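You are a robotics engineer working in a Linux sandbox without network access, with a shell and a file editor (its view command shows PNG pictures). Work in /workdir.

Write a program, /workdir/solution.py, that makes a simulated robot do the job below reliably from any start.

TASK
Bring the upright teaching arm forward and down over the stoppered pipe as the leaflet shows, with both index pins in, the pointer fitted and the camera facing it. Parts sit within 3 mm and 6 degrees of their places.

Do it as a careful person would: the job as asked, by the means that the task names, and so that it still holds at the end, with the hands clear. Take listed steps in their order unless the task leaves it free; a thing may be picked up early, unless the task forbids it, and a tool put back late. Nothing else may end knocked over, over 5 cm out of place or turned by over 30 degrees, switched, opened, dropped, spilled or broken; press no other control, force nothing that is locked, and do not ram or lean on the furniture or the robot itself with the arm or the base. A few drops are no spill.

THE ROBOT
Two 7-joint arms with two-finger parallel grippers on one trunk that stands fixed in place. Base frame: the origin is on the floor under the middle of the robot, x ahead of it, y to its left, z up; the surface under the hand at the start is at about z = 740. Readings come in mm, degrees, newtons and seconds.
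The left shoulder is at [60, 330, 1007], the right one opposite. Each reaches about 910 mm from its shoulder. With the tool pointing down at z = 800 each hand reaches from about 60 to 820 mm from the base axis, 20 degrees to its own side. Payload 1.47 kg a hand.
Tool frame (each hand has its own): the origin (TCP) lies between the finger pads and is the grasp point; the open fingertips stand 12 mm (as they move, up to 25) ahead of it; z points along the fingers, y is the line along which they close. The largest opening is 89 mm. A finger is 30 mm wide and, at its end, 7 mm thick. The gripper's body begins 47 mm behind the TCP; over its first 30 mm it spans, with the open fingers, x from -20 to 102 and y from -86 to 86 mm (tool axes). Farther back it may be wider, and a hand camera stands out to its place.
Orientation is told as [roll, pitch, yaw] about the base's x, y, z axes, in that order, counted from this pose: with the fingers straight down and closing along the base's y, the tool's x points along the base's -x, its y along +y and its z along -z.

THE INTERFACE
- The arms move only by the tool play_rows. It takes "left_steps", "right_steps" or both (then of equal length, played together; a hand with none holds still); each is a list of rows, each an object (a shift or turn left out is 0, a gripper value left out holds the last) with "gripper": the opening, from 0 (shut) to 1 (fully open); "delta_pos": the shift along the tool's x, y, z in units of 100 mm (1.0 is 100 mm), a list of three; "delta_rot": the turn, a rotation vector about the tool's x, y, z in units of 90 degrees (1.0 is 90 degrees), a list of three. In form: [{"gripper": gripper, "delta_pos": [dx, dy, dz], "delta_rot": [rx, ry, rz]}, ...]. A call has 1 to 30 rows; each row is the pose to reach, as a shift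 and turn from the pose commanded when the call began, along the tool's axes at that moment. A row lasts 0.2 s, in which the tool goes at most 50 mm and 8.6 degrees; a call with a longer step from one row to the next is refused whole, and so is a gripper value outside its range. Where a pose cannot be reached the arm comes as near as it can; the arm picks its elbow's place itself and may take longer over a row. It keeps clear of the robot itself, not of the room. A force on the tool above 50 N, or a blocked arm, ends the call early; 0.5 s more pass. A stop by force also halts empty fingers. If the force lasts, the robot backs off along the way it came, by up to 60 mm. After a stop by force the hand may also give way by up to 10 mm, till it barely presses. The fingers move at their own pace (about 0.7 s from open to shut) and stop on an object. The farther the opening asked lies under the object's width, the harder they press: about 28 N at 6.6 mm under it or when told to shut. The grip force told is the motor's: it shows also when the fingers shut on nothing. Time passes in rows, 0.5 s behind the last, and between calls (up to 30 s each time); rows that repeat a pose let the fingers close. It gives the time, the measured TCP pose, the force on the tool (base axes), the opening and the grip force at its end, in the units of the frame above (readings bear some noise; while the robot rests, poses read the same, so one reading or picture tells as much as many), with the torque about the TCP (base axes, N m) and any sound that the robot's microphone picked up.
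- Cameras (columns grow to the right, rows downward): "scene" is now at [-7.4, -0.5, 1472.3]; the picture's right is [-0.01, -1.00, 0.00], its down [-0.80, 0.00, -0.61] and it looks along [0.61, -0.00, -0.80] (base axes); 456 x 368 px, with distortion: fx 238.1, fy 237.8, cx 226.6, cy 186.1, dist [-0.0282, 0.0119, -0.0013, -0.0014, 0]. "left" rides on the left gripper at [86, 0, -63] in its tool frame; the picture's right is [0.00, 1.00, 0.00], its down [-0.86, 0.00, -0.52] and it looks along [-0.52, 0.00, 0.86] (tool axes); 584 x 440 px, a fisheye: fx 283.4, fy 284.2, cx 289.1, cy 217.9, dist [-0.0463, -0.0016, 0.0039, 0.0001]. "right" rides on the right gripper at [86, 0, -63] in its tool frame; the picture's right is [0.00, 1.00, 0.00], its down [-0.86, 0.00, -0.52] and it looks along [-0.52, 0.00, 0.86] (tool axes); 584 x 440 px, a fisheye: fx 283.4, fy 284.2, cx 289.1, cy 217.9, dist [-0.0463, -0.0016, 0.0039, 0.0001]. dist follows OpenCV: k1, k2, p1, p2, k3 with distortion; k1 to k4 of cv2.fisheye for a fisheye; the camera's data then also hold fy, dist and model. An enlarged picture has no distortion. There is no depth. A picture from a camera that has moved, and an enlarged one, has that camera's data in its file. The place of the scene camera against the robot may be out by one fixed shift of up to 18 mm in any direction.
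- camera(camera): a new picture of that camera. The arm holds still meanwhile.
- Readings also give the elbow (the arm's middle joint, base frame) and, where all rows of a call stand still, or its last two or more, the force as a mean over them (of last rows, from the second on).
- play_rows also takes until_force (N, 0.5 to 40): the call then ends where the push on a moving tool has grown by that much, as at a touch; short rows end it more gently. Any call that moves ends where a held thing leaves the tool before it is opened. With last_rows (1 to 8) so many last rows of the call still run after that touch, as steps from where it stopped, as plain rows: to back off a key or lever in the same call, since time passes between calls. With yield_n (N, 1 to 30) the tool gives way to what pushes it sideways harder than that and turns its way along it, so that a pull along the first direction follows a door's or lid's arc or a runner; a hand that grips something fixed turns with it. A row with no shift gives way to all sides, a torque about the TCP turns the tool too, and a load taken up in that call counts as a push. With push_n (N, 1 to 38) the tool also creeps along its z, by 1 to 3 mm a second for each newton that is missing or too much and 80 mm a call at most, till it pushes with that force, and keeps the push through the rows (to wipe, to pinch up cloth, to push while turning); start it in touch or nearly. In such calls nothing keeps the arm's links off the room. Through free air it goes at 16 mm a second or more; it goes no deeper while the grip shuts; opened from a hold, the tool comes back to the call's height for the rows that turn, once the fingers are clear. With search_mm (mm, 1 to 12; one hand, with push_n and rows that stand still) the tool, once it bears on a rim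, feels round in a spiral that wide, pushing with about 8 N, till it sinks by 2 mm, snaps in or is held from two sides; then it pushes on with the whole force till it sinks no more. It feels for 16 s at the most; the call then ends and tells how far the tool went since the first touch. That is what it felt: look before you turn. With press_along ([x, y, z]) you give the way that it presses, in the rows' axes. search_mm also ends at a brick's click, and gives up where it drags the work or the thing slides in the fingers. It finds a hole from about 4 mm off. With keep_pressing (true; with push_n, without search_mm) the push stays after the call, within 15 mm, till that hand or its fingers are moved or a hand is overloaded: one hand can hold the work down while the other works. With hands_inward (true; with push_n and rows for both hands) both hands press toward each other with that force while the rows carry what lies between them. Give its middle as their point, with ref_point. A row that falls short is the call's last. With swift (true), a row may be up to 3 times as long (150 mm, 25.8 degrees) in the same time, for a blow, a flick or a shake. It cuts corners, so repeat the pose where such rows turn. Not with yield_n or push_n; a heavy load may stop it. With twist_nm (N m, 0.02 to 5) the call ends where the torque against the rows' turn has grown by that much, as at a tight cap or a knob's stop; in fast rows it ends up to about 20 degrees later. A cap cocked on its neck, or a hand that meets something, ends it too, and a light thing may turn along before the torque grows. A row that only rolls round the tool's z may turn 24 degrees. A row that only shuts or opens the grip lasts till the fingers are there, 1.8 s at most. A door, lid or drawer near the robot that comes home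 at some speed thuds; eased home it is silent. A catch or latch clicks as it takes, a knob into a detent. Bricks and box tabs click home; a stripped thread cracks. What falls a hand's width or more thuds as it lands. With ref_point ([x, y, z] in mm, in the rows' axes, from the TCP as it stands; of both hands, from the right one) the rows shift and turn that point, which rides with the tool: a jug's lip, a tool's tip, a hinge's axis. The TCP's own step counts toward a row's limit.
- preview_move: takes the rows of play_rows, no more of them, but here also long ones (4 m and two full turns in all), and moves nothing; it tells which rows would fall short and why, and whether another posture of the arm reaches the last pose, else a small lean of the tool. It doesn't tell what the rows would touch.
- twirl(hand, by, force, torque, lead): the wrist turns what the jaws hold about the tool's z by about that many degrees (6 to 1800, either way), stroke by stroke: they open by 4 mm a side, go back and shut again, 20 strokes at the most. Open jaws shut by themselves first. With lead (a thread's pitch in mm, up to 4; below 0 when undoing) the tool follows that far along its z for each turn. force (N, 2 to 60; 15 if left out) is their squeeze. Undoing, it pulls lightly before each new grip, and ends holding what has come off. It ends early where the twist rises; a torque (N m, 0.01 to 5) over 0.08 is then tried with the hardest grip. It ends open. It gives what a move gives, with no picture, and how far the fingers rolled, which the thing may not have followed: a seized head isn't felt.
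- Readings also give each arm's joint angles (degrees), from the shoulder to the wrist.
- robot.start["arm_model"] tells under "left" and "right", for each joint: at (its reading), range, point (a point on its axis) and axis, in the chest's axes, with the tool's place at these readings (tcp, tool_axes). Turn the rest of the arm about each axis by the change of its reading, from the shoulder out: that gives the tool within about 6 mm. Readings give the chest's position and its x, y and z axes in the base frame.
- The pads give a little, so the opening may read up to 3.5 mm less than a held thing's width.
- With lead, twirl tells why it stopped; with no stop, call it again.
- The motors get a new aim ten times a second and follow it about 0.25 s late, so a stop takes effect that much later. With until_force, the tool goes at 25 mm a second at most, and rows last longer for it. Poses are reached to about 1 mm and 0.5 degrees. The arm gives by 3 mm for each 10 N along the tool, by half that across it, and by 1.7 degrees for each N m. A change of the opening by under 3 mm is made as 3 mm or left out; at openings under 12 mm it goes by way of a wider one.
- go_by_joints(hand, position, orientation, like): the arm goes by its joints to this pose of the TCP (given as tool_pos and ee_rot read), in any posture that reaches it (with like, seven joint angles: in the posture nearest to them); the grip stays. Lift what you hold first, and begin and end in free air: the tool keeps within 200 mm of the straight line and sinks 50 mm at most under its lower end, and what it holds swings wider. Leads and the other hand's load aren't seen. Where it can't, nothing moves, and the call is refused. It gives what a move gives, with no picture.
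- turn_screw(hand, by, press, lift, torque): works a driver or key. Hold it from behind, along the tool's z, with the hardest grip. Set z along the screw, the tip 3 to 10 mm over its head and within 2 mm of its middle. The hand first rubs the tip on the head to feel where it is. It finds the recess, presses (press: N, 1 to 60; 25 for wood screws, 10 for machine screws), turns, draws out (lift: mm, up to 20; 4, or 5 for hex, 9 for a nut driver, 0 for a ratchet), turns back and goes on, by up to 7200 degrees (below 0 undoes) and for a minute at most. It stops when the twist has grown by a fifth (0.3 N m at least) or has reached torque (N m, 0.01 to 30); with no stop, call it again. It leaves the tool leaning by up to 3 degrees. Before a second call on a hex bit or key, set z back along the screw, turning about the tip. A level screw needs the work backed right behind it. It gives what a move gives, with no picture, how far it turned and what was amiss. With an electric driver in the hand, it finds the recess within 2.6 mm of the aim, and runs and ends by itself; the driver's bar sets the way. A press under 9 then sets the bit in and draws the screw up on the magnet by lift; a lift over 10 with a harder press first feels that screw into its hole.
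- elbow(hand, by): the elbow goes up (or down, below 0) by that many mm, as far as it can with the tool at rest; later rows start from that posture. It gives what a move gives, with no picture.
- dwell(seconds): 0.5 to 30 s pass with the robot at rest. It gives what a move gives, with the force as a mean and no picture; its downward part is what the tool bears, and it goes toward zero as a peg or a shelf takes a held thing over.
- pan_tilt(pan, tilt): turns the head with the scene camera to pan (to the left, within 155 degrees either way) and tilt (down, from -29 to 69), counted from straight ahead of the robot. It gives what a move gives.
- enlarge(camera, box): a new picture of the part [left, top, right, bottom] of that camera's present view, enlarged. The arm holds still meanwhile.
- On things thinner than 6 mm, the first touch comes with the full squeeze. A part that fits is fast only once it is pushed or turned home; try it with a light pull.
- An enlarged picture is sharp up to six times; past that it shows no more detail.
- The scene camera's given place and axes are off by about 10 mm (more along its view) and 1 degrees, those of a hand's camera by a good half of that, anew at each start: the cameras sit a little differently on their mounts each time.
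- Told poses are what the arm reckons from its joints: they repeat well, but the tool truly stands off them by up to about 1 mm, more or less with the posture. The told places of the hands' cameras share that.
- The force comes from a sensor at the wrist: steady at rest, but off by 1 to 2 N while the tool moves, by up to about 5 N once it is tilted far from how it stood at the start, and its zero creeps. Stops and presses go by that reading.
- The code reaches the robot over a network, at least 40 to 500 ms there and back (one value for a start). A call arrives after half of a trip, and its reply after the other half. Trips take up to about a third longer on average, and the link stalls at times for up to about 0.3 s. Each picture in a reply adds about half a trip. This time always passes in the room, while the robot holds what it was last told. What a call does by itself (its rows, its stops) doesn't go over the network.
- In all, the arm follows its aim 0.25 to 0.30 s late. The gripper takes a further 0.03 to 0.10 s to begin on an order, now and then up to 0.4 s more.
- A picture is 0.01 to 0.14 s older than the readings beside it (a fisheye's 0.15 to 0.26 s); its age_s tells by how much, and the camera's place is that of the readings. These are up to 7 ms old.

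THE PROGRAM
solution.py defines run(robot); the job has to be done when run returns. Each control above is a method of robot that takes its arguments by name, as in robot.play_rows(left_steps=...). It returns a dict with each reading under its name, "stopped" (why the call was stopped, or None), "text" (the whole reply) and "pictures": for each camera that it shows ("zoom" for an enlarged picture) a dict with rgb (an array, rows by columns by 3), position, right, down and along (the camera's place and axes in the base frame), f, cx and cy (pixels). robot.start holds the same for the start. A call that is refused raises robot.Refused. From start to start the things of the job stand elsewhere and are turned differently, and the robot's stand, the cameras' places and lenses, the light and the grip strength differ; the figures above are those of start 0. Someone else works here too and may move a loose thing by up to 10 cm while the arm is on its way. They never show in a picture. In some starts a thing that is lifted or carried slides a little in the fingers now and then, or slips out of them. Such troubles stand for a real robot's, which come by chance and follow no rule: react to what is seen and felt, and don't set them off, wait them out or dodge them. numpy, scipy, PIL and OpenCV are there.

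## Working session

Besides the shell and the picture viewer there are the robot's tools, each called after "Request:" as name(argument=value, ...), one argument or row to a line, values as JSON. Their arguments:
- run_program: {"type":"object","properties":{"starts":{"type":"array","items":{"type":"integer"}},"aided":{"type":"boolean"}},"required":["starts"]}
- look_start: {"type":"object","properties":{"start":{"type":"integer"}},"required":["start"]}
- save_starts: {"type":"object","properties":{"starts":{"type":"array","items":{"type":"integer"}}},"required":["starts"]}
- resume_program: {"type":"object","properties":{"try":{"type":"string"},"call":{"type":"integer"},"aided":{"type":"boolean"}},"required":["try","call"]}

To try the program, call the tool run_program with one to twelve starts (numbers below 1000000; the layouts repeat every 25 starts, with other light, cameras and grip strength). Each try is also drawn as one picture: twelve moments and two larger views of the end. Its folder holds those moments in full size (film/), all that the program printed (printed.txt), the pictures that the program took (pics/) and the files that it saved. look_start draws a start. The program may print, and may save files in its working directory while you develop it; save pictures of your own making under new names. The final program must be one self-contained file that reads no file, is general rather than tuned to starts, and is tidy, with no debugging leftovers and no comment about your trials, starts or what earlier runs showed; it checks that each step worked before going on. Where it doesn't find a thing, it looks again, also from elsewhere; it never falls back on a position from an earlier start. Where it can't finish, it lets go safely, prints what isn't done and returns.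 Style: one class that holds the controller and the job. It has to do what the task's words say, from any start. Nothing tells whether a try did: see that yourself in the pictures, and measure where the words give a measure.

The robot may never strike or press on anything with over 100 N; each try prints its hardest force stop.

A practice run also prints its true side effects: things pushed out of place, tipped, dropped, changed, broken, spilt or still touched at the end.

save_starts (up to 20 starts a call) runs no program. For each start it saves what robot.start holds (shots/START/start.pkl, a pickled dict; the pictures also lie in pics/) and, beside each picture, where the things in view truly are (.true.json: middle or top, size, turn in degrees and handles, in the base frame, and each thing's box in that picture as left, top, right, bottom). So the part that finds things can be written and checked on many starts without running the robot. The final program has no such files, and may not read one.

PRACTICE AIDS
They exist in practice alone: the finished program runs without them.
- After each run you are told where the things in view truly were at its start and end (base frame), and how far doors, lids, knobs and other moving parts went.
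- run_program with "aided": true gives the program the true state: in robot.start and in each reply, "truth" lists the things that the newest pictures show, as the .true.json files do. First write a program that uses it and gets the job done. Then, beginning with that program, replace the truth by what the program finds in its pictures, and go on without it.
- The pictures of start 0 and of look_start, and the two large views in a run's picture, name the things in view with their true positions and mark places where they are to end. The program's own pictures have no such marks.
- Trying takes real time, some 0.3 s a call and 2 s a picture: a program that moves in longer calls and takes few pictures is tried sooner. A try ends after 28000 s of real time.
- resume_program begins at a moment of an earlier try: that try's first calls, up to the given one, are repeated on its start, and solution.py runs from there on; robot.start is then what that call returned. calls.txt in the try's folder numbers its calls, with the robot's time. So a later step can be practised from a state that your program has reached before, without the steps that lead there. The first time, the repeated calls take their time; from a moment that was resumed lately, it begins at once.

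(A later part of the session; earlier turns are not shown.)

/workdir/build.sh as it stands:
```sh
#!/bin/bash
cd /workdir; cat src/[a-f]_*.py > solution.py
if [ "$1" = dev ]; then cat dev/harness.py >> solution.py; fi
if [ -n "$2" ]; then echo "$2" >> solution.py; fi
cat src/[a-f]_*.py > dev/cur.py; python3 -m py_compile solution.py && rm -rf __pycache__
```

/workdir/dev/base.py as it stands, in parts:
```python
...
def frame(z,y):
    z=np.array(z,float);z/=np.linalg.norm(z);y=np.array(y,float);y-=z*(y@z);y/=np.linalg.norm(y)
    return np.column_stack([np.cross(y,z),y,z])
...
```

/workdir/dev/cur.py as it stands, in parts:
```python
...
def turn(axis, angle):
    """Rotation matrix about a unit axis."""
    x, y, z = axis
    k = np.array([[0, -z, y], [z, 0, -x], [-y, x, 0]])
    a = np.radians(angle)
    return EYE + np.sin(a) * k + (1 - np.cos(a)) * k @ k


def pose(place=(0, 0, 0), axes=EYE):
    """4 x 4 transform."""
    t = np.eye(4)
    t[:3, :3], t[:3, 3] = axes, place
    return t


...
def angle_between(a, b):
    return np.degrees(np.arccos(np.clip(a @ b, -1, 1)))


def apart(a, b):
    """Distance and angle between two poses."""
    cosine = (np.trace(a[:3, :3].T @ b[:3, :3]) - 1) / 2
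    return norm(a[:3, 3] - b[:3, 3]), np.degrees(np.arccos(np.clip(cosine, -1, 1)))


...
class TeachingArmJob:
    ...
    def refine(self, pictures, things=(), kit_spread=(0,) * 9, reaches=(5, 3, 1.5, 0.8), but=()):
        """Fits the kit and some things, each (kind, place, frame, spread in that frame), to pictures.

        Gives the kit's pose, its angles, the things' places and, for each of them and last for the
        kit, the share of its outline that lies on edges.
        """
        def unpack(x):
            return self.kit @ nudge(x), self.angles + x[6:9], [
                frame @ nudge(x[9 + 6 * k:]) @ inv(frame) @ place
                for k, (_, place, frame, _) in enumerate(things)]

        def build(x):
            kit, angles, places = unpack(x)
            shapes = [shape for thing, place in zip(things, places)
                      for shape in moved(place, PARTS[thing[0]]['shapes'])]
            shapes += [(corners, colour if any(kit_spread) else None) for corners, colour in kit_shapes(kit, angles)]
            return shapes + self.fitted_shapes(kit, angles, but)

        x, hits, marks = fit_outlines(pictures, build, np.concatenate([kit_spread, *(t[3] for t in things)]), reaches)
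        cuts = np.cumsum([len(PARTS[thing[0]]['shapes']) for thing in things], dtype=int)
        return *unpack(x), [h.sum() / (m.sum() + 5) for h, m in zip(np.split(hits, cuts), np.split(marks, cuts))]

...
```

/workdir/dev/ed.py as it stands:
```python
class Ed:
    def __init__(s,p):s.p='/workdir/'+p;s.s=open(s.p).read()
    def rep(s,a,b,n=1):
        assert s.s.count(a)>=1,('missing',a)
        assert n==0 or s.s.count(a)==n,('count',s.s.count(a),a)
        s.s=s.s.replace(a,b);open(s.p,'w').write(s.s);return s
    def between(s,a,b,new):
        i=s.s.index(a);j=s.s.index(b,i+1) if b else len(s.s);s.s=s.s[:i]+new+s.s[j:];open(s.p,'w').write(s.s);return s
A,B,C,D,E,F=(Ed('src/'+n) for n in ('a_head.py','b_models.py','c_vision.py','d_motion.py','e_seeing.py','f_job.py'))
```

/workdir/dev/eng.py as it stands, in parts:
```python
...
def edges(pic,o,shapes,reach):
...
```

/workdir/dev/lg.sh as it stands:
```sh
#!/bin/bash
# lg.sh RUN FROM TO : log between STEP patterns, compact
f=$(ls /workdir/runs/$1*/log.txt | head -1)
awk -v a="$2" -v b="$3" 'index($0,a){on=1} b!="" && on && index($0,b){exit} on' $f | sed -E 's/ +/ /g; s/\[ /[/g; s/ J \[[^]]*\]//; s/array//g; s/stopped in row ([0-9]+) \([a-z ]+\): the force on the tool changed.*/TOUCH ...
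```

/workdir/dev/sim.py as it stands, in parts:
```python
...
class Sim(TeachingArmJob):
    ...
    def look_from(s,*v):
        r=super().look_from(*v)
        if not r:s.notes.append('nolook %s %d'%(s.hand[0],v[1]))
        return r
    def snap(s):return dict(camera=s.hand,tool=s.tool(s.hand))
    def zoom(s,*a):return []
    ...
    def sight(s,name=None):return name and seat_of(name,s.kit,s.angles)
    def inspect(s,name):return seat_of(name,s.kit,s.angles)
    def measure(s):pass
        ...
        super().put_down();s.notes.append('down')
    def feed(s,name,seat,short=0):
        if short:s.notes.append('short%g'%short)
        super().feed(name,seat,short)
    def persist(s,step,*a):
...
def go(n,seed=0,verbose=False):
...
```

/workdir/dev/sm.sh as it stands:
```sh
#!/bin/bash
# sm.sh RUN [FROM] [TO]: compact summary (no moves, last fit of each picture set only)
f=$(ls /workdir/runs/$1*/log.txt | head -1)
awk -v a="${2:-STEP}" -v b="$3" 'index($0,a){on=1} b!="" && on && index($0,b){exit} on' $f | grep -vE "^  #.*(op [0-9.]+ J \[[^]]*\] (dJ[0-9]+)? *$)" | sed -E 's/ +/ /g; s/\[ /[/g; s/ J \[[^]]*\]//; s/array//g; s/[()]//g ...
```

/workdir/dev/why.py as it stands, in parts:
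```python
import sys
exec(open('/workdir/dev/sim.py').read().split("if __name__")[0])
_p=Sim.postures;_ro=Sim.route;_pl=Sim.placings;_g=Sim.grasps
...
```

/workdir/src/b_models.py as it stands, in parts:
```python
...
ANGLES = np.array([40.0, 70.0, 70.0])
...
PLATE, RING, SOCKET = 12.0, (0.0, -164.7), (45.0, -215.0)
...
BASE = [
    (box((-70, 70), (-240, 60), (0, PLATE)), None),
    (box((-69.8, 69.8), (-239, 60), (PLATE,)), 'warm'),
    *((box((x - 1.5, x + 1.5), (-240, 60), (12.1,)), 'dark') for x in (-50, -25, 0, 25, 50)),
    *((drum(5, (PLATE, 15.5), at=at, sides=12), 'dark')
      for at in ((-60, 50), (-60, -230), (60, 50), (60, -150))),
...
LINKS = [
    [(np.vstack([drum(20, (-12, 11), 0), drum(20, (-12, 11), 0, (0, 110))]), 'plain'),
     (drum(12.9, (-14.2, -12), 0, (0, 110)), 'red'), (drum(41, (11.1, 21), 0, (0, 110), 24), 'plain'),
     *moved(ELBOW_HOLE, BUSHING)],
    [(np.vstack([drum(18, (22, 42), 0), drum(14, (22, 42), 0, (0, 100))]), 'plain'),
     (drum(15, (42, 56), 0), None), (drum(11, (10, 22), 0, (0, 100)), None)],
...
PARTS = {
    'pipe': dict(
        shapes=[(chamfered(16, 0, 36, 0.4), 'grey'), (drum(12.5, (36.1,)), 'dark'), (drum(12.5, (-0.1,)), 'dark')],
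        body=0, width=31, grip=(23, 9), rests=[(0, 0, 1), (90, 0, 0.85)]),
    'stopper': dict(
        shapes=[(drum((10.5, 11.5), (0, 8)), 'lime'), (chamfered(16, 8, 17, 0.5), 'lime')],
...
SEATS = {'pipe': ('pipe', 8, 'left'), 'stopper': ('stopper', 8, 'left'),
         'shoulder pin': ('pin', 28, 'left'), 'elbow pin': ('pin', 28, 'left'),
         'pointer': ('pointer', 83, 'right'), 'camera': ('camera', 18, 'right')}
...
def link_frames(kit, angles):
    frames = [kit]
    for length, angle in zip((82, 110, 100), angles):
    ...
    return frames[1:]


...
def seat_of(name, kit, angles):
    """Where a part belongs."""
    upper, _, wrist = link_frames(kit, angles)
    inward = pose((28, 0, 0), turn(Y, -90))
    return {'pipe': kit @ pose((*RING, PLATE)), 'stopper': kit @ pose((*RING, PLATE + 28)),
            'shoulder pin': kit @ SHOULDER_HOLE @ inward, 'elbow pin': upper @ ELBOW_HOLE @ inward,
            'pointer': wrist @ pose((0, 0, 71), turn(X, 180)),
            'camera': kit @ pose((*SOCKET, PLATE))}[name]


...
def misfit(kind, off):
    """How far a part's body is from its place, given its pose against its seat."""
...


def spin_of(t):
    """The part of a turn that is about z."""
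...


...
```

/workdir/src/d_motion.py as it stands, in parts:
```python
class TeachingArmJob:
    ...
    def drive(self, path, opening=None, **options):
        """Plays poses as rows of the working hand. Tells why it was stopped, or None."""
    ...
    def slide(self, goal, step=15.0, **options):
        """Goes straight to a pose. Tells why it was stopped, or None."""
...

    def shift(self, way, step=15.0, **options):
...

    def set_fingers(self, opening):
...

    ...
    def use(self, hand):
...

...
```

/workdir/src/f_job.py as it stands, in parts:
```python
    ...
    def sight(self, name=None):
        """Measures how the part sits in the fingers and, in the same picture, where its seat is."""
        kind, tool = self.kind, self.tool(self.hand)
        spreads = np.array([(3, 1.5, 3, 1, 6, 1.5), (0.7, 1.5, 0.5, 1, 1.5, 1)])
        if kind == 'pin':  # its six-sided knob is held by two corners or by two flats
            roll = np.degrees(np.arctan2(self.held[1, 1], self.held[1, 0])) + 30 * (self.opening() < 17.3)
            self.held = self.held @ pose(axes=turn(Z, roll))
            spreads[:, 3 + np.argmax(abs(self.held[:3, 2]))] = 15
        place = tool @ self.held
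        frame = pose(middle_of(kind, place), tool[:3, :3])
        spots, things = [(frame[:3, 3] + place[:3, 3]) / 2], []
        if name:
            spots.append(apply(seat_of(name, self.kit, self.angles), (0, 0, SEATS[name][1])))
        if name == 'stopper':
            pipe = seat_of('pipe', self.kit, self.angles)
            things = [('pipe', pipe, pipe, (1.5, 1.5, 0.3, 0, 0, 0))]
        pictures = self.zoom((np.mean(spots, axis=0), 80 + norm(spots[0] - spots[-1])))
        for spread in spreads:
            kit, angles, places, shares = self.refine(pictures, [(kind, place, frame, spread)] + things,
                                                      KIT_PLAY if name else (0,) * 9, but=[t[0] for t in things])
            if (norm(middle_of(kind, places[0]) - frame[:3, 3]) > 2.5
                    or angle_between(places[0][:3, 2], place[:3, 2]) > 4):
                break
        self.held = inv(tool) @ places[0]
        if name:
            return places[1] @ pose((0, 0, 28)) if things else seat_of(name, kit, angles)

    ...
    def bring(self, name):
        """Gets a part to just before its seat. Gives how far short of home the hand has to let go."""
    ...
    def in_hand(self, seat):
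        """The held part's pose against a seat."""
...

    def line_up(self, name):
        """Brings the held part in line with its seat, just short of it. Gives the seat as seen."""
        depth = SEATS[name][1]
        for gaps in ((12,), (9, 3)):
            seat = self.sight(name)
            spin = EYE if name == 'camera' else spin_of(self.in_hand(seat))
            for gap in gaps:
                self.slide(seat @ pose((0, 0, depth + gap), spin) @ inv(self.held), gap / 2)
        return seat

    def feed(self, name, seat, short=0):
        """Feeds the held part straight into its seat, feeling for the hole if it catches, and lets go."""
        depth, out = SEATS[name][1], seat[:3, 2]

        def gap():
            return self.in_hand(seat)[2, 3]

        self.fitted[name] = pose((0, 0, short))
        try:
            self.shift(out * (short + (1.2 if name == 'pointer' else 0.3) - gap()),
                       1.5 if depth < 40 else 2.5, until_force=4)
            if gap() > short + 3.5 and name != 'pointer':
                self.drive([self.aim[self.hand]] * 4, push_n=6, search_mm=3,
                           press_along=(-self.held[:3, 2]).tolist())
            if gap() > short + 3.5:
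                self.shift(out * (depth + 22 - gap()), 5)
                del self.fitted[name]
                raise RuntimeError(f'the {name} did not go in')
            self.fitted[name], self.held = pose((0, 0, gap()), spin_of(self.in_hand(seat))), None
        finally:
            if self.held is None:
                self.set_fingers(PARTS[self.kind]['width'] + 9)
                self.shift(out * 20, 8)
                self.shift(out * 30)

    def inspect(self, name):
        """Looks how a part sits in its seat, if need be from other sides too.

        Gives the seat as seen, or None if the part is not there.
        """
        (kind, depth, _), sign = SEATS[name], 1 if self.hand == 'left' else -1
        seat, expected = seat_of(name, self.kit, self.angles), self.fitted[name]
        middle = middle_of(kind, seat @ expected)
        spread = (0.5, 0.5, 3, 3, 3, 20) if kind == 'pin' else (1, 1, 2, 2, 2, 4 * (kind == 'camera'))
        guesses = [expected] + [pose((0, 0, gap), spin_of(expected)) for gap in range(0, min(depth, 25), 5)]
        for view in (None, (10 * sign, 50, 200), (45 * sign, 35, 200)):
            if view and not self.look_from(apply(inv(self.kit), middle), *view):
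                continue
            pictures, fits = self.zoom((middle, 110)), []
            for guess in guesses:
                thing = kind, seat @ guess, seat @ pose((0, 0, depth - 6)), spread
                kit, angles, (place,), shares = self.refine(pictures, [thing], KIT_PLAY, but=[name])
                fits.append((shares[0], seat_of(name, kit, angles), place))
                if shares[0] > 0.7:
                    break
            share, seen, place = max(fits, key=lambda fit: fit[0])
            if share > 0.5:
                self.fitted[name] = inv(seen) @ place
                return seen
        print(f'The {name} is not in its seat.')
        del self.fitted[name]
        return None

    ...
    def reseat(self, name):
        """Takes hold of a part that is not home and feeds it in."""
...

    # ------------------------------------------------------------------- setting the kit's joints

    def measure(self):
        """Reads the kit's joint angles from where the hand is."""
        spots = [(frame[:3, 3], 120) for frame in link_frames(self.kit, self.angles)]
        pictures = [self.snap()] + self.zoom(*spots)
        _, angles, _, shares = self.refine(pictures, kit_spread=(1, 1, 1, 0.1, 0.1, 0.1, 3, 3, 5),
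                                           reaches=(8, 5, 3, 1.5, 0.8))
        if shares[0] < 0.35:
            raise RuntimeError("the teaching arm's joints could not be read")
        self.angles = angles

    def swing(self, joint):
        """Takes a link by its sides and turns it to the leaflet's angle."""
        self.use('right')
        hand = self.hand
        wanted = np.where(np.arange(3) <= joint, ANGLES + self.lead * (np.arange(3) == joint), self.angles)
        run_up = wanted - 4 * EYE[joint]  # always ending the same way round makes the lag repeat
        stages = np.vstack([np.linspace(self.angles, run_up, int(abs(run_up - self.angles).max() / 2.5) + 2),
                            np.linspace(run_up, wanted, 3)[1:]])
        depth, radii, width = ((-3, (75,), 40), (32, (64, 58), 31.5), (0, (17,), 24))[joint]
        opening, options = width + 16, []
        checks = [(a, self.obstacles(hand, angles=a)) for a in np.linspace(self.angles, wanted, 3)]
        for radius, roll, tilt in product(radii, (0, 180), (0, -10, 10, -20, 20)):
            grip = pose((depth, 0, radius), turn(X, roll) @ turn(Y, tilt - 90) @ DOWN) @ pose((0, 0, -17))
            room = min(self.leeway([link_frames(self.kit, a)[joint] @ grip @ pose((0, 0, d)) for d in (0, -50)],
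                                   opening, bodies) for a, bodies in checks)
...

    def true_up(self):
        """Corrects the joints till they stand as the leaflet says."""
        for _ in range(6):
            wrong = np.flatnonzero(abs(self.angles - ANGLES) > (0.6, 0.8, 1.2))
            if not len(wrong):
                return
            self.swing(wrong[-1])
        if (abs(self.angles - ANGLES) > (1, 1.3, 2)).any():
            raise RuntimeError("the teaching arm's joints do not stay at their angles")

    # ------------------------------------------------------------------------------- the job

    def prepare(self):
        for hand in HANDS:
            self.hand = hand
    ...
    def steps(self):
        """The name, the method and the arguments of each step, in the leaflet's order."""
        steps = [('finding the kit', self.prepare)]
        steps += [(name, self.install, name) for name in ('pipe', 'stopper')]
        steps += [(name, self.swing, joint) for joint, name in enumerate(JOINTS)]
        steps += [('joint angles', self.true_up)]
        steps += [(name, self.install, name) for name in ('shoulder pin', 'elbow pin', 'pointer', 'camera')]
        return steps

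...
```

```bash
cd /workdir; dev/lg.sh 021 "STEP" "pointer call" | grep -v " go " | sed -E 's/\.0\b//g; s/, / /g; s/[()]//g' | cut -c1-170 | awk 'NR>12' | head -64
```

```text
 fit5 examine [172] ['pin' [0.4 -0.1 0.  -0.  -0.1 -15.7]] share [72.6 0. ]
 fit6 examine [172] ['pin' [0.4 -0.1 0.  -0.  -0.1 4.1]] share [76.7 0. ]
 examine pin [444.5 -34.9 748.6] [-0.9 0.4 -0. ] [-0. 0. 1.] TRUE [[443 -35 748] -111 90 [600 41 845] -90 92]
 #173 t283 pl l 3 [415.7 -24.3 812.4] [0. -0. -21.] F [-0.3 0.3 -0.1] op 39.7 
 #174 t286 pl l 13 {uf6} [415.8 -24. 767.2] [0. 0. -21.] F [-0.7 0.4 0.2] op 39.7 
 #175 t287 pl l 1 [415.8 -24. 767.2] [0. 0. -21.] F [-0.3 0.5 0.1] op 22.4 
 #176 t288 pl l 1 [415.8 -24. 767.2] [0. 0. -21.] F [-0.5 0.4 0.3] op 18.9 
 #177 t290 pl l 8 [415.5 -23.8 822.2] [0. 0. -21.] F [-0.3 0.6 -0.1] op 18.9 
 fit7 sight [179] ['pin' [-0.1 0.4 -0.1 0.2 -1.  0.5]] kit [1.3 0.7 1.1] [40. 69.7 70.4] share [70.7 80.1]
 fit8 sight [179] ['pin' [-0.1 0.4 -0.1 0.  -0.8 0.5]] kit [1.3 0.7 1.1] [40. 69.7 70.4] share [72.4 80.1]
 #180 t294 pl l 3 [565.5 -34.2 916.2] [-10. 1. 0.] F [-0.4 0.2 -0.3] op 18.9 
 fit9 sight [181] ['pin' [0.1 0.1 0.  0.1 -0.4 0.2]] kit [0.7 0.8 0.6] [40. 69.8 70.3] share [71. 71.2]
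 fit10 sight [181] ['pin' [0.  0.1 0.  0.1 -0.3 0.2]] kit [0.7 0.8 0.6] [40. 69.8 70.3] share [70.5 71.2]
 #182 t295 pl l 2 [568. -34.7 915.4] [-10. 1. 0.] F [-0.7 0.2 -0.4] op 18.9 
 #183 t297 pl l 5 [574.2 -34.3 916.2] [-10. 1. 0.] F [-0.5 0.3 -0.6] op 18.9 
 #184 t300 pl l 12 {uf4} [589.9 -34.9 915.6] [-10. 1. 0.] F [-0.4 0.2 -0.1] op 18.9 
 #185 t301 pl l 1 [589.9 -34.9 915.6] [-10. 1. 0.] F [-0.2 0.4 -0.1] op 27.5 
 #186 t302 pl l 4 [570. -34.1 915.7] [-10. 1. 0.] F [-0.2 0.5 0. ] op 27.5 
 #187 t304 pl l 3 [539.4 -34.7 916. ] [-10. 1. 0.] F [-0.3 0.6 -0.1] op 27.5 
 fit11 inspect [188] ['pin' [-0.1 -0.1 1.4 2.9 1.3 -7.2]] kit [0.9 0.5 1.1] [40. 69.7 70.1] share [72.5 77.6]
 inspect elbow pin [1.4 -2.8 17.2] [1.1 -3. ] TRUE [[618 -39 894] -90 96 [600 41 845] -90 92] [40 69.7 70.4]
 #192 t311 pl l 1 [533.9 -44.8 887.8] [-90. -40. 90.] F [0.1 0.1 0. ] op 35.5 
 fit12 inspect [193] ['pin' [-0.1 -0.1 -0.8 2.  1.  -1.1]] kit [-0.6 0.5 -0.7] [40.2 69.8 70.5] share [81.7 75.3]
 inspect elbow pin [1.8 -3.1 15.6] [2. -5.] TRUE [[618 -39 894] -90 96 [600 41 845] -90 92] [40 69.7 70.4]
 #194 t313 pl l 2 [539.5 -43.9 890. ] [-90. -40. 90.] F [-0.1 0.3 0.2] op 35.5 
 #195 t316 pl l 13 {uf6} [584.8 -44.2 889.8] [-90. -40. 90.] F [-0.2 0.6 0.3] op 35.5 
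 #196 t317 pl l 1 [584.7 -44.2 889.8] [-90. -40. 90.] F [-0.4 0.5 0.2] op 22.4 
 #197 t318 pl l 1 [584.7 -44.3 889.8] [-90. -40. 90.] F [-0.3 0.6 0.1] op 18.9 
 #198 t320 pl l 12 {uf4} [587.5 -44.3 890. ] [-90. -40. 90.] F [0.3 0.6 0.3] op 18.9 TOUCH5
 #199 t334 pl l 4 {'push_n': 6} [594.2 -43.1 891.6] [-90. -36. 89.] F [-0.5 0. -0.2] op 18.9 stopped in row 4 left hand: it sank and bears again or is held from two sides
 #200 t337 pl l 10 [550.1 -43.1 891.5] [-90. -36. 89.] F [-0.3 0.5 -0.2] op 18.4 
 fit13 sight [202] ['pin' [2.7 0.5 -0.2 0.5 -3.1 -11.5]] kit [-0.1 0.9 -0.9] [39.8 69.9 70.5] share [71. 73.8]
 #203 t340 pl l 3 [560.7 -40.7 893.6] [-88. -40. 86.] F [-0.2 0.5 0.1] op 18.4 
 fit14 sight [204] ['pin' [0.4 -0.  -0.3 0.6 -0.4 -11.4]] kit [-0.4 0.9 -0.6] [39.8 69.9 70.4] share [76.7 73.5]
 fit15 sight [204] ['pin' [0.1 -0.  -0.1 0.6 -0.1 -11.6]] kit [-0.4 0.9 -0.6] [39.8 69.9 70.4] share [76.7 73.5]
 #205 t341 pl l 2 [563.6 -41. 893.4] [-88. -40. 86.] F [-0.5 0.2 -0.3] op 18.4 
 #206 t343 pl l 5 [569.5 -41. 894.1] [-88. -40. 86.] F [-0.2 0.7 -0.2] op 18.4 
 #207 t346 pl l 21 {uf4} [586.7 -41.4 893.4] [-88. -40. 86.] F [-0.4 0.2 -0.3] op 18.4 TOUCH15
 #208 t364 pl l 4 {'push_n': 6} [586.2 -37.4 893.2] [-89. -41. 85.] F [-4.3 -3.8 -1.8] op 16.3 the left tool went since the first touch: [-0.6 4.1 -0.1]
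 #209 t366 pl l 9 [554. -33.4 894.6] [-89. -40. 86.] F [-0.5 0.4 -0.3] op 16.3 
 fit16 sight [211] ['pin' [3.  -0.  0.5 -0.  2.7 -0.2]] kit [-0.3 0.9 -0.6] [40.1 70.2 70.5] share [86.3 75.9]
 #212 t369 pl l 3 [559.9 -40.1 895.1] [-90. -17. 90.] F [-0.2 0.3 -0.1] op 16.3 
 fit17 sight [213] ['pin' [0.2 -0.  -0.2 -0.1 -0.2 -0.4]] kit [-0.6 0.9 -1. ] [40.1 70.2 70.7] share [88.2 78.8]
 fit18 sight [213] ['pin' [0.  -0.  -0.  -0.1 -0.1 -0.2]] kit [-0.6 0.9 -1. ] [40.1 70.2 70.7] share [88.2 78.8]
 #214 t371 pl l 2 [563.2 -40.3 895.2] [-90. -17. 90.] F [-0.2 0.4 0.1] op 16.3 
 #215 t372 pl l 5 [569. -39.7 895.5] [-90. -17. 90.] F [-0.3 0.5 -0.1] op 16.3 
 #216 t376 pl l 21 {uf4} [587.4 -40.6 895.1] [-90. -17. 90.] F [-0.5 -0.1 -0.5] op 16.3 TOUCH16
 #217 t394 pl l 4 {'push_n': 6} [587.6 -46.2 892.2] [-89. -15. 92.] F [1.5 0.9 -4.1] op 16.3 the left tool went since the first touch: [0.2 -5.7 -3]
 #218 t396 pl l 9 [549.3 -46.2 893.5] [-90. -15. 92.] F [-0.1 0.2 0.1] op 16.3 
 fit19 sight [220] ['pin' [0.1 0.  -0.1 -0.8 -1.3 -1. ]] kit [0.2 0.7 -1.8] [41.5 71.3 70.5] share [84.9 72. ]
 fit20 sight [220] ['pin' [-0.  0.1 0.1 -0.8 -0.9 -0.7]] kit [0.2 0.7 -1.8] [41.5 71.3 70.5] share [84.9 72. ]
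 #221 t399 pl l 3 [561.6 -40.9 891.2] [-90. -20. 88.] F [0. 0.4 -0.1] op 16.3 
 fit21 sight [222] ['pin' [0.3 -0.1 -0.2 -0.2 -0.4 -0.7]] kit [0.2 0. -2.2] [41.4 69.7 70.6] share [91.7 60.5]
 fit22 sight [222] ['pin' [0.1 -0.1 -0.1 -0.2 -0.1 -0.7]] kit [0.2 0. -2.2] [41.4 69.7 70.6] share [91.5 60.5]
 #223 t400 pl l 2 [564.2 -41.9 891. ] [-91. -20. 88.] F [0. 0.6 -0.2] op 16.3 
 #224 t402 pl l 5 [570.4 -41.8 891.5] [-91. -20. 88.] F [-0.2 0.8 -0.4] op 16.3 
 #225 t405 pl l 10 {uf4} [582.8 -42.3 890.6] [-91. -20. 88.] F [-0.5 -2.2 -0.8] op 16.3 
 #226 t406 pl l 1 [582.9 -41.9 890.7] [-91. -20. 89.] F [-0.6 0.7 0. ] op 26.4 
 #227 t407 pl l 4 [563.6 -41.3 891.4] [-91. -20. 89.] F [-0.2 0.2 -0.2] op 26.4 
 #228 t409 pl l 3 [533.1 -42. 891.5] [-91. -20. 88.] F [-0.3 0.5 0.3] op 26.4 
 fit23 inspect [229] ['pin' [0.  -0.  -0.3 0.8 0.2 0.4]] kit [-0.5 -0. -1.5] [41.8 71.2 70.6] share [1.6 73.1]
 fit24 inspect [229] ['pin' [0.  0.  -0.2 0.  0.1 3.9]] kit [-0.5 -0. -1.6] [41.7 71.3 70.6] share [3.8 75.6]
 fit25 inspect [229] ['pin' [0.  0.  -0.8 -0.1 0.5 0.9]] kit [-0.5 -0. -1.6] [41.7 71.3 70.6] share [3.6 75.4]
 fit26 inspect [229] ['pin' [0.  0.  -1.  -0.8 0.9 -9.9]] kit [-0.5 -0. -1.5] [41.7 71.3 70.6] share [10.7 74.3]
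```

```bash
cd /workdir; dev/sm.sh 021 "pointer call" | head -60
```

```text
STEP install pointer call 306
 pick pointer 'right' [0.9 0.5 0 ] 0 0 40 0.3s
 fit98 examine [312] ['pointer' [-0.3 0.6 0  -1  1.1 0 ]] share [81.2 0 ]
 examine pointer [523.7 -292.4 796.8] [0 0 1] [0 1 0] TRUE [[524 -294 797] -68 1]
 fit100 sight [321] ['pointer' [-0.5 0.5 -0.1 0  0.4 0.1]] kit [-0.2 0.3 -0.3] [40.6 71.1 70.6] share [81 83]
 fit102 sight [323] ['pointer' [-0.1 0  0.1 -0.1 0.2 0.1]] kit [-0.3 0 -0.1] [40.7 71.2 70.5] share [83.1 94.1]
 fit103 inspect [331] ['pointer' [-1.8 -0.5 -4  1.5 -1.4 0 ]] kit [-0.7 0.1 -0.2] [40.8 71.2 70.4] share [73.7 94.3]
 inspect pointer [-1.5 -0.3 2 ] [-1.4 0.7] TRUE [[623 -104 849] -9 3] [40.9 71.5 70.3]
 fit104 inspect [334] ['pointer' [-1  0.1 -2.9 0.8 -1.5 0 ]] kit [-0.4 0.2 0.1] [40.8 71.3 70.3] share [70.4 95.9]
 inspect pointer [-2.7 0  3.9] [-2.9 2 ] TRUE [[623 -104 849] -9 3] [40.9 71.5 70.3]
 #339 t584 pl r 3 {uf4} [623.1 -105.4 911.8] [2 0 0] F [0.4 0.6 0.2] op 17.6 TOUCH3
>>> Trying again: the pointer did not go in.
 fit105 sight [343] ['pointer' [2.4 0.7 1.5 0.6 -2.7 -0.1]] kit [0 0.1 -0.2] [40.9 71.3 70.4] share [84.3 83.5]
 fit107 sight [345] ['pointer' [0  0  0.2 0.1 -0.5 -0.1]] kit [-0.3 -0.1 -0.1] [40.9 71.4 70.4] share [83.7 93.7]
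 #348 t601 pl r 21 {uf4} [625.6 -108.9 943.8] [3 3 0] F [-0.3 0.4 -1.4] op 17.6 TOUCH21
>>> Trying again: the pointer did not go in.
 fit109 sight [351] ['pointer' [-0.1 0  -0.1 -0.1 1.6 0 ]] kit [1 0 -0.4] [41.4 70.8 71.1] share [79.3 63.5]
 fit110 sight [353] ['pointer' [-1.7 -0.3 2.1 -0.1 0.6 -0.2]] kit [-0.3 -0.1 -0.3] [42 71.9 70 ] share [81.1 92.9]
 #357 t619 pl r 14 {uf4} [623.9 -108.2 911.5] [4 1 0] F [0.8 0.5 0 ] op 17.6 TOUCH14
>>> Trying again: the pointer did not go in.
 fit112 sight [360] ['pointer' [0  0  0  0.1 1  -0.1]] kit [-0.5 0 -0.7] [41.9 71.7 70.6] share [76.1 83.7]
 fit113 sight [362] ['pointer' [-1.6 -0.2 2  -0.1 0.7 -0.2]] kit [0 0.1 -0.3] [42.2 71.9 70.2] share [84.9 91.5]
 fit115 inspect [370] ['pointer' [-1.4 -1.7 -3.3 3.2 -1  0 ]] kit [-0.3 -0.1 -0.4] [40.7 70.4 70.8] share [75.4 77.8]
 inspect pointer [-1.4 -1.8 0.4] [-1  -1.6] TRUE [[623 -104 849] -10 5] [42.4 72.1 69.4]
STEP install camera call 370
 pick camera 'right' [-0.7 0.7 0 ] -20 0 59 0.6s
 fit118 examine [375] ['camera' [-0.3 0.3 -0.1 -0.1 0.1 7.7]] share [88.6 0 ]
 examine camera [677.5 -272.7 751.2] [0.7 0.7 0 ] [0 0 1] TRUE [[678 -274 752] 43 90]
 fit120 sight [385] ['camera' [-0.5 0.6 0.2 -0.2 -0.4 -0.2]] share [82.5 0 ]
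 #387 t679 pl r 14 {uf2.5} [380.1 -19.8 769.4] [0 -20 15] F [0.8 0.9 0.4] op 48 TOUCH10
 pick camera 'right' [0.3 -1  0 ] -20 0 70 0.4s
 fit123 examine [394] ['camera' [-2.2 0.4 -0.1 0  0  9.8]] share [70.3 0 ]
 examine camera [358.1 -26  751.2] [1  0.3 0 ] [0 0 1] TRUE [[359 -26 752] 15 90]
 fit125 sight [403] ['camera' [-1.3 0.4 0.4 -0.3 0.1 -0.1]] share [95.6 0 ]
 #405 t710 pl r 14 {uf2.5} [368.6 -9.4 802.8] [0 70 150] F [3.3 3 0.8] op 48 TOUCH12
 pick camera 'right' [-0.5 -0.9 0 ] 0 0 70 0.3s
 fit128 examine [413] ['camera' [0.1 -0.1 -0.1 0  -0.1 9.6]] share [68.6 0 ]
 examine camera [383.2 -18.6 775.2] [0 0 1] [-0.9 0.5 0 ] TRUE [[384 -19 775] -30 0]
 fit130 sight [423] ['camera' [-0.4 0.2 0.3 -0.1 0.1 0.2]] kit [-1.4 0.2 -0.1] [40 69.7 70.6] share [94.1 81.4]
 fit132 sight [425] ['camera' [-0.1 0  0  0  0.1 0 ]] kit [-0.8 0.4 0.2] [40 69.7 70.6] share [96.3 81.8]
 fit133 inspect [432] ['camera' [-0.7 0.5 -2.3 -1.7 -0.3 -0.1]] kit [-1 0.2 0.3] [40.5 70.1 70.5] share [89.3 85.5]
 inspect camera [0  1.7 -2.5] [-0.3 1.7] TRUE [[668 -154 787] -90 0] [42.4 72.1 69.4]
 fit134 inspect [435] ['camera' [-0.6 0.2 -0.5 -0.6 -0.2 -0.1]] kit [-0.9 0.1 0 ] [40.6 70.1 70.4] share [90.3 83.2]
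 inspect camera [0.1 2.2 -2.9] [-0.6 2.2] TRUE [[668 -154 787] -90 0] [42.4 72.1 69.4]
 fit135 inspect [444] ['camera' [-0.6 0.5 -2.8 -1.6 -0.6 -0.4]] kit [-1 -0.2 0 ] [40 69.7 70.7] share [87.5 85.6]
 inspect camera [-0.2 2  -2.3] [-0.6 1.6] TRUE [[668 -154 787] -90 0] [42.4 72.1 69.4]
 fit136 inspect [447] ['camera' [-0.8 0.1 -0.5 -0.3 0  0 ]] kit [-0.9 -0.2 0.1] [40.5 70.1 70.5] share [90.4 84.6]
 inspect camera [0  2.6 -2.9] [-0.6 1.9] TRUE [[668 -154 787] -90 0] [42.4 72.1 69.4]
 fit137 inspect [456] ['camera' [-0.6 0.4 -2.1 -1.5 -0.3 -0.3]] kit [-0.8 0.2 0.2] [40 69.7 70.6] share [85.7 84.9]
 inspect camera [-0.1 1.5 -2.4] [-0.3 1.5] TRUE [[668 -154 787] -90 0] [42.4 72.1 69.4]
 fit138 inspect [459] ['camera' [-0.6 0.2 0  -0.5 -0.3 -0.1]] kit [-0.9 -0.3 0.3] [40.6 70.1 70.5] share [89.5 83.9]
 inspect camera [0  2.4 -2.7] [-0.6 2 ] TRUE [[668 -154 787] -90 0] [42.4 72.1 69.4]
 fit139 inspect [468] ['camera' [-0.6 0.6 -2.2 -1.7 -0.4 -0.3]] kit [-0.9 0.5 0.2] [40.6 70.1 70.5] share [89.4 84.9]
 inspect camera [0  1.4 -2.3] [-0.4 1.7] TRUE [[668 -154 787] -90 0] [42.4 72.1 69.4]
>>> The teaching arm is set up.
```

```bash
cd /workdir; python3 - <<'X'
exec(open('dev/ed.py').read())
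B.rep('''    inward = pose((28, 0, 0), turn(Y, -90))
''','''    inward, pointer = pose((28, 0, 0), turn(Y, -90)), wrist @ pose((0, 0, 71), turn(X, 180))
    raised = max(0, kit[2, 3] + PLATE + 45 - pointer[2, 3])  # under a low arm it stands on the stopper
''').rep("'pointer': wrist @ pose((0, 0, 71), turn(X, 180)),","'pointer': pointer @ pose((0, 0, raised)),")
E.rep('''        Gives the kit's pose, its angles, the things' places and, for each of them and last for the
        kit, the share of its outline that lies on edges.''','''        Gives the kit's pose, its angles, the things' places and, for each thing, then for the kit's
        base and its links, the share of its outline that lies on edges.''')
E.rep('''        cuts = np.cumsum([len(PARTS[thing[0]]['shapes']) for thing in things], dtype=int)
        return *unpack(x), [h.sum() / (m.sum() + 5) for h, m in zip(np.split(hits, cuts), np.split(marks, cuts))]''',
'''        groups = [PARTS[thing[0]]['shapes'] for thing in things] + [BASE] + LINKS
        starts = np.cumsum([0] + [len(shapes) for shapes in groups[:-1]])
        return *unpack(x), np.add.reduceat(hits, starts) / (np.add.reduceat(marks, starts) + 5)''')
F.rep('''        self.held = inv(tool) @ places[0]
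''','''        self.held, self.angles = inv(tool) @ places[0], angles
''')
F.between("    def line_up(self","    def inspect(",'''    def line_up(self, name):
        """Brings the held part in line with its seat, no deeper than just short of it. Gives the seat."""
        depth = SEATS[name][1]
        for gaps in ((12,), (9, 3)):
            seat = self.sight(name)
            off = self.in_hand(seat)
            spin = EYE if name == 'camera' else spin_of(off)
            for gap in gaps:
                goal = seat @ pose((0, 0, min(depth + gap, off[2, 3])), spin)
                self.slide(goal @ inv(self.held), gap / 2)
        return seat

    def feed(self, name, short=0):
        """Feeds the held part straight into its seat and lets go.

        Pins and pointer have tapered tips and are only pushed; the rest feel for the hole if they catch.
        """
        (kind, depth, _), seat = SEATS[name], self.line_up(name)
        out = seat[:3, 2]

        def gap():
            return self.in_hand(seat)[2, 3]

        self.fitted[name] = pose((0, 0, short))
        try:
            self.shift(out * (short + (1.2 if kind == 'pointer' else 0.3) - gap()),
                       1.5 if depth < 40 else 2.5, until_force=14 if kind == 'pin' else 4)
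            if gap() > 3.5 and kind not in ('pin', 'pointer'):
                self.drive([self.aim[self.hand]] * 4, push_n=6, search_mm=3,
                           press_along=(-self.held[:3, 2]).tolist())
            if gap() > short + (25 if kind == 'pointer' else 3.5):
                self.shift(out * (depth + 22 - gap()), 5)
                del self.fitted[name]
                raise RuntimeError(f'the {name} did not go in')
            self.fitted[name], self.held = pose((0, 0, gap()), spin_of(self.in_hand(seat))), None
        finally:
            if self.held is None:
                self.set_fingers(PARTS[kind]['width'] + 9)
                self.shift(out * 20, 8)
                self.shift(out * 30)

''')
F.rep("(1, 1, 2, 2, 2, 4 * (kind == 'camera'))","(0.6, 0.6, 2, 1.2, 1.2, 4 * (kind == 'camera'))")
F.rep("fits.append((shares[0], seat_of(name, kit, angles), place))","fits.append((shares[0], kit, angles, place))")
F.rep('''            share, seen, place = max(fits, key=lambda fit: fit[0])
            if share > 0.5:
                self.fitted[name] = inv(seen) @ place
''','''            share, kit, angles, place = max(fits, key=lambda fit: fit[0])
            if share > 0.5:
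                seen = seat_of(name, kit, angles)
                self.fitted[name], self.angles = inv(seen) @ place, angles
''')
F.between("        del self.fitted[name]\n        self.feed(name, seat if entered","    # ------------------------------------------------------------------- setting",'''        del self.fitted[name]
        if not entered:
            self.shift(seat[:3, 2] * 20, 5)
        self.feed(name)

    def install(self, name):
        """Fits a part, from wherever it is now, and sees that it is home."""
        for tolerance in (1.8, 1.8, 2.3, 2.8, 2.8):
            if name not in self.fitted:
                self.feed(name, self.bring(name))
            if self.inspect(name) is not None:
                off = self.fitted[name]
                x, y, gap = misfit(SEATS[name][0], off)
                if gap < tolerance and np.hypot(x, y) < 3 and angle_between(off[:3, 2], Z) < 3 + tolerance:
                    return
                self.reseat(name)
        raise RuntimeError(f'the {name} does not stay in its seat')

''')
F.between("    def measure(self):","    def swing(",'''    def measure(self):
        """Reads the kit's joint angles from where the hand is, searching if they are not as expected."""
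        spots = [(frame[:3, 3], 120) for frame in link_frames(self.kit, self.angles)]
        pictures, expected = [self.snap()] + self.zoom(*spots), self.angles
        changes = [step * sign * axis for step in range(6, 80, 7) for sign in (-1, 1) for axis in EYE]
        for guess in expected + np.array([(0, 0, 0), (2, 2, 0), *changes]):
            if (guess > -12).all() and (guess < (57, 97, 97)).all():
                self.angles = guess
                _, self.angles, _, shares = self.refine(
                    pictures, kit_spread=(1, 1, 1, 0.1, 0.1, 0.1, 3, 3, 5), reaches=(8, 5, 3, 1.5, 0.8))
                if shares[1:].min() > 0.4:
                    return
        self.angles = expected
        raise RuntimeError("the teaching arm's joints could not be read")

''')
F.rep('''        run_up = wanted - 4 * EYE[joint]  # always ending the same way round makes the lag repeat
''','''        # Always ending the same way round makes the lag repeat; a pinned joint has little play for that.
        run_up = np.where(EYE[joint], ANGLES - (1 if 'shoulder pin' in self.fitted else 4), wanted)
''')
F.between("    def true_up(self):","    # ------------------------------------------------------------------------------- the job",'''    def true_up(self):
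        """Corrects the joints till they, and with them the wrist, stand as the leaflet says."""
        self.use('right')
        self.look_from((0, -90, 135), 0, 80, 230)
        self.measure()
        for leniency in (1, 1, 1, 1.2, 1.2, 1.5, 1.5, 2):
            errors = abs(self.angles - ANGLES) / (0.6, 0.8, 1.2)
            distance, angle = apart(*(link_frames(self.kit, a)[2] for a in (self.angles, ANGLES)))
            if max(errors.max(), distance / 1.7, angle / 2) < leniency:
                return
            self.swing(np.flatnonzero(errors >= min(errors.max(), leniency))[-1])
        raise RuntimeError("the teaching arm's joints do not stay at their angles")

''')
F.rep('''        steps += [(name, self.install, name) for name in ('shoulder pin', 'elbow pin', 'pointer', 'camera')]
''','''        steps += [(name, self.install, name) for name in ('shoulder pin', 'elbow pin')]
        steps += [('joint angles', self.true_up), ('pointer', self.install, 'pointer')]
        steps += [('joint angles', self.true_up), ('camera', self.install, 'camera')]
''')
S=Ed('dev/sim.py');S.rep("def feed(s,name,seat,short=0):","def feed(s,name,short=0):").rep("super().feed(name,seat,short)","super().feed(name,short)")
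X
./build.sh dev; export OMP_NUM_THREADS=1; python3 dev/sim.py 0 | cut -c1-150; ./build.sh dev "RESUME=('020',164)"
```

```text
0/0 11s cpu2 n211 pipe:l0 stop:l-7t shou:l0 elbo:l0 short12.5 poin:r0 came:l40 down came:r0 | OK 
1/0 8s cpu1 n200 pipe:l0 stop:l0 shou:l0 elbo:l0 short12.5 poin:r0 came:r-20 down came:r0 | OK 
2/0 8s cpu1 n199 pipe:l0 stop:l7 shou:l0 elbo:l0 short12.5 poin:r0 came:r-20 down came:r0 | OK 
3/0 6s cpu0 n184 pipe:l0 stop:l7 shou:l0 elbo:l0at short17 poin:r0 came:r0 | OK 
4/0 11s cpu2 n217 pipe:l0 stop:l0 shou:l0 elbo:l0 short12.5 poin:r0 came:r0 down came:r-20 down came:r0 | OK 
5/0 9s cpu1 n183 pipe:l0 stop:l-7 shou:l0 elbo:l0 short12.5 poin:r0 came:r7 | OK 
6/0 9s cpu1 n210 pipe:l0 stop:l0 shou:l0 elbo:l0 short12.5 poin:r0 came:r0 down came:r-20 down came:r0 | OK 
7/0 9s cpu1 n193 pipe:l0 stop:l7 shou:l0 elbo:l0 short12.5 poin:r0 came:r-20at down came:r0 | OK 
8/0 10s cpu1 n199 pipe:l0 stop:l0 shou:l0 elbo:l0 short12.5 poin:r0 came:r-20 down came:r0 | OK 
9/0 12s cpu2 n220 pipe:l0 stop:l-7 shou:l0 elbo:l0 short12.5 poin:r0 came:r0 down came:r40 down came:r0 | OK 
10/0 8s cpu1 n201 pipe:l0 stop:l0 shou:l0 elbo:l0 short12.5 poin:r0 came:r-20 down came:r0 | OK 
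11/0 8s cpu0 n190 pipe:l0 stop:l0 shou:l0at elbo:l0 short12.5 poin:r0 came:r0 | OK 
```

Request:
resume_program(
  try="020_start9",
  call=164,
  aided=true,
)

```text
start 9: the program ran to its end; ended at 394 s after 80 calls; force stops 0; side effects: ta pin0 is still touched; picture: runs/022_start9/film.png
truly, at the start (base frame, mm): index pin middle [443.0, -35.0, 748.0], turned -111.0 degrees; index pin middle [460.0, 37.0, 748.0], turned -62.0 degrees; practice pipe middle [617.0, 221.0, 758.0], turned -75.0 degrees; pipe stopper middle [674.0, 174.0, 748.0], turned 9.0 degrees; mast camera middle [678.0, -274.0, 752.0], turned 43.0 degrees; teach pointer middle [524.0, -294.0, 797.0], turned -68.0 degrees; teaching wrist middle [627.0, 60.0, 1039.0], turned to -0.0 degrees (shut -10.0, open 95.0); teaching forearm middle [657.0, 60.0, 973.0], turned to -0.0 degrees (shut -10.0, open 95.0); teaching upper arm middle [628.0, 60.0, 896.0], turned to -0.0 degrees (shut -10.0, open 55.0); yellow hose plug middle [468.0, -609.0, 747.0], turned 90.0 degrees; green hose plug middle [510.0, -585.0, 747.0], turned 90.0 degrees; blue hose plug middle [552.0, -609.0, 747.0], turned 90.0 degrees; red hose plug middle [594.0, -585.0, 747.0], turned 90.0 degrees
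truly, at the end (base frame, mm): index pin middle [585.0, -42.0, 891.0], turned -89.0 degrees; index pin middle [600.0, 41.0, 845.0], turned -94.0 degrees; practice pipe middle [623.0, -104.0, 770.0], turned -61.0 degrees; pipe stopper middle [623.0, -104.0, 788.0], turned 8.0 degrees; mast camera middle [678.0, -274.0, 752.0], turned 43.0 degrees; teach pointer middle [524.0, -294.0, 797.0], turned -68.0 degrees; teaching upper arm middle [628.0, 10.0, 877.0], turned to 42.5 degrees (shut -10.0, open 55.0); teaching wrist middle [627.0, -106.0, 857.0], turned to 70.4 degrees (shut -10.0, open 95.0); teaching forearm middle [657.0, -52.0, 887.0], turned to 70.5 degrees (shut -10.0, open 95.0); tool holder middle [555.0, -281.0, 754.0], turned -68.0 degrees; arm leaflet middle [858.0, -112.0, 873.0], turned -92.0 degrees
truly, parts that move: teaching wrist turns from -10 (shut) to 95 (open) degrees: -0 at the start, -0 to 70.4 on the way, 70.4 at the end; teaching forearm turns from -10 (shut) to 95 (open) degrees: -0 at the start, -0 to 70.5 on the way, 70.5 at the end; teaching upper arm turns from -10 (shut) to 55 (open) degrees: -0 at the start, -0 to 42.6 on the way, 42.5 at the end
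Trying again: the elbow pin did not go in.
Trying again: the elbow pin did not go in.
Trying again: the elbow pin did not go in.
Trying again: the elbow pin did not go in.
Trying again: the elbow pin did not go in.
Giving up: the elbow pin did not go in. Not done: elbow pin, joint angles, pointer, joint angles, camera.
The hand could not be taken clear: there is nowhere to put the pin.
real 59s, robot 394s, 244 calls
```

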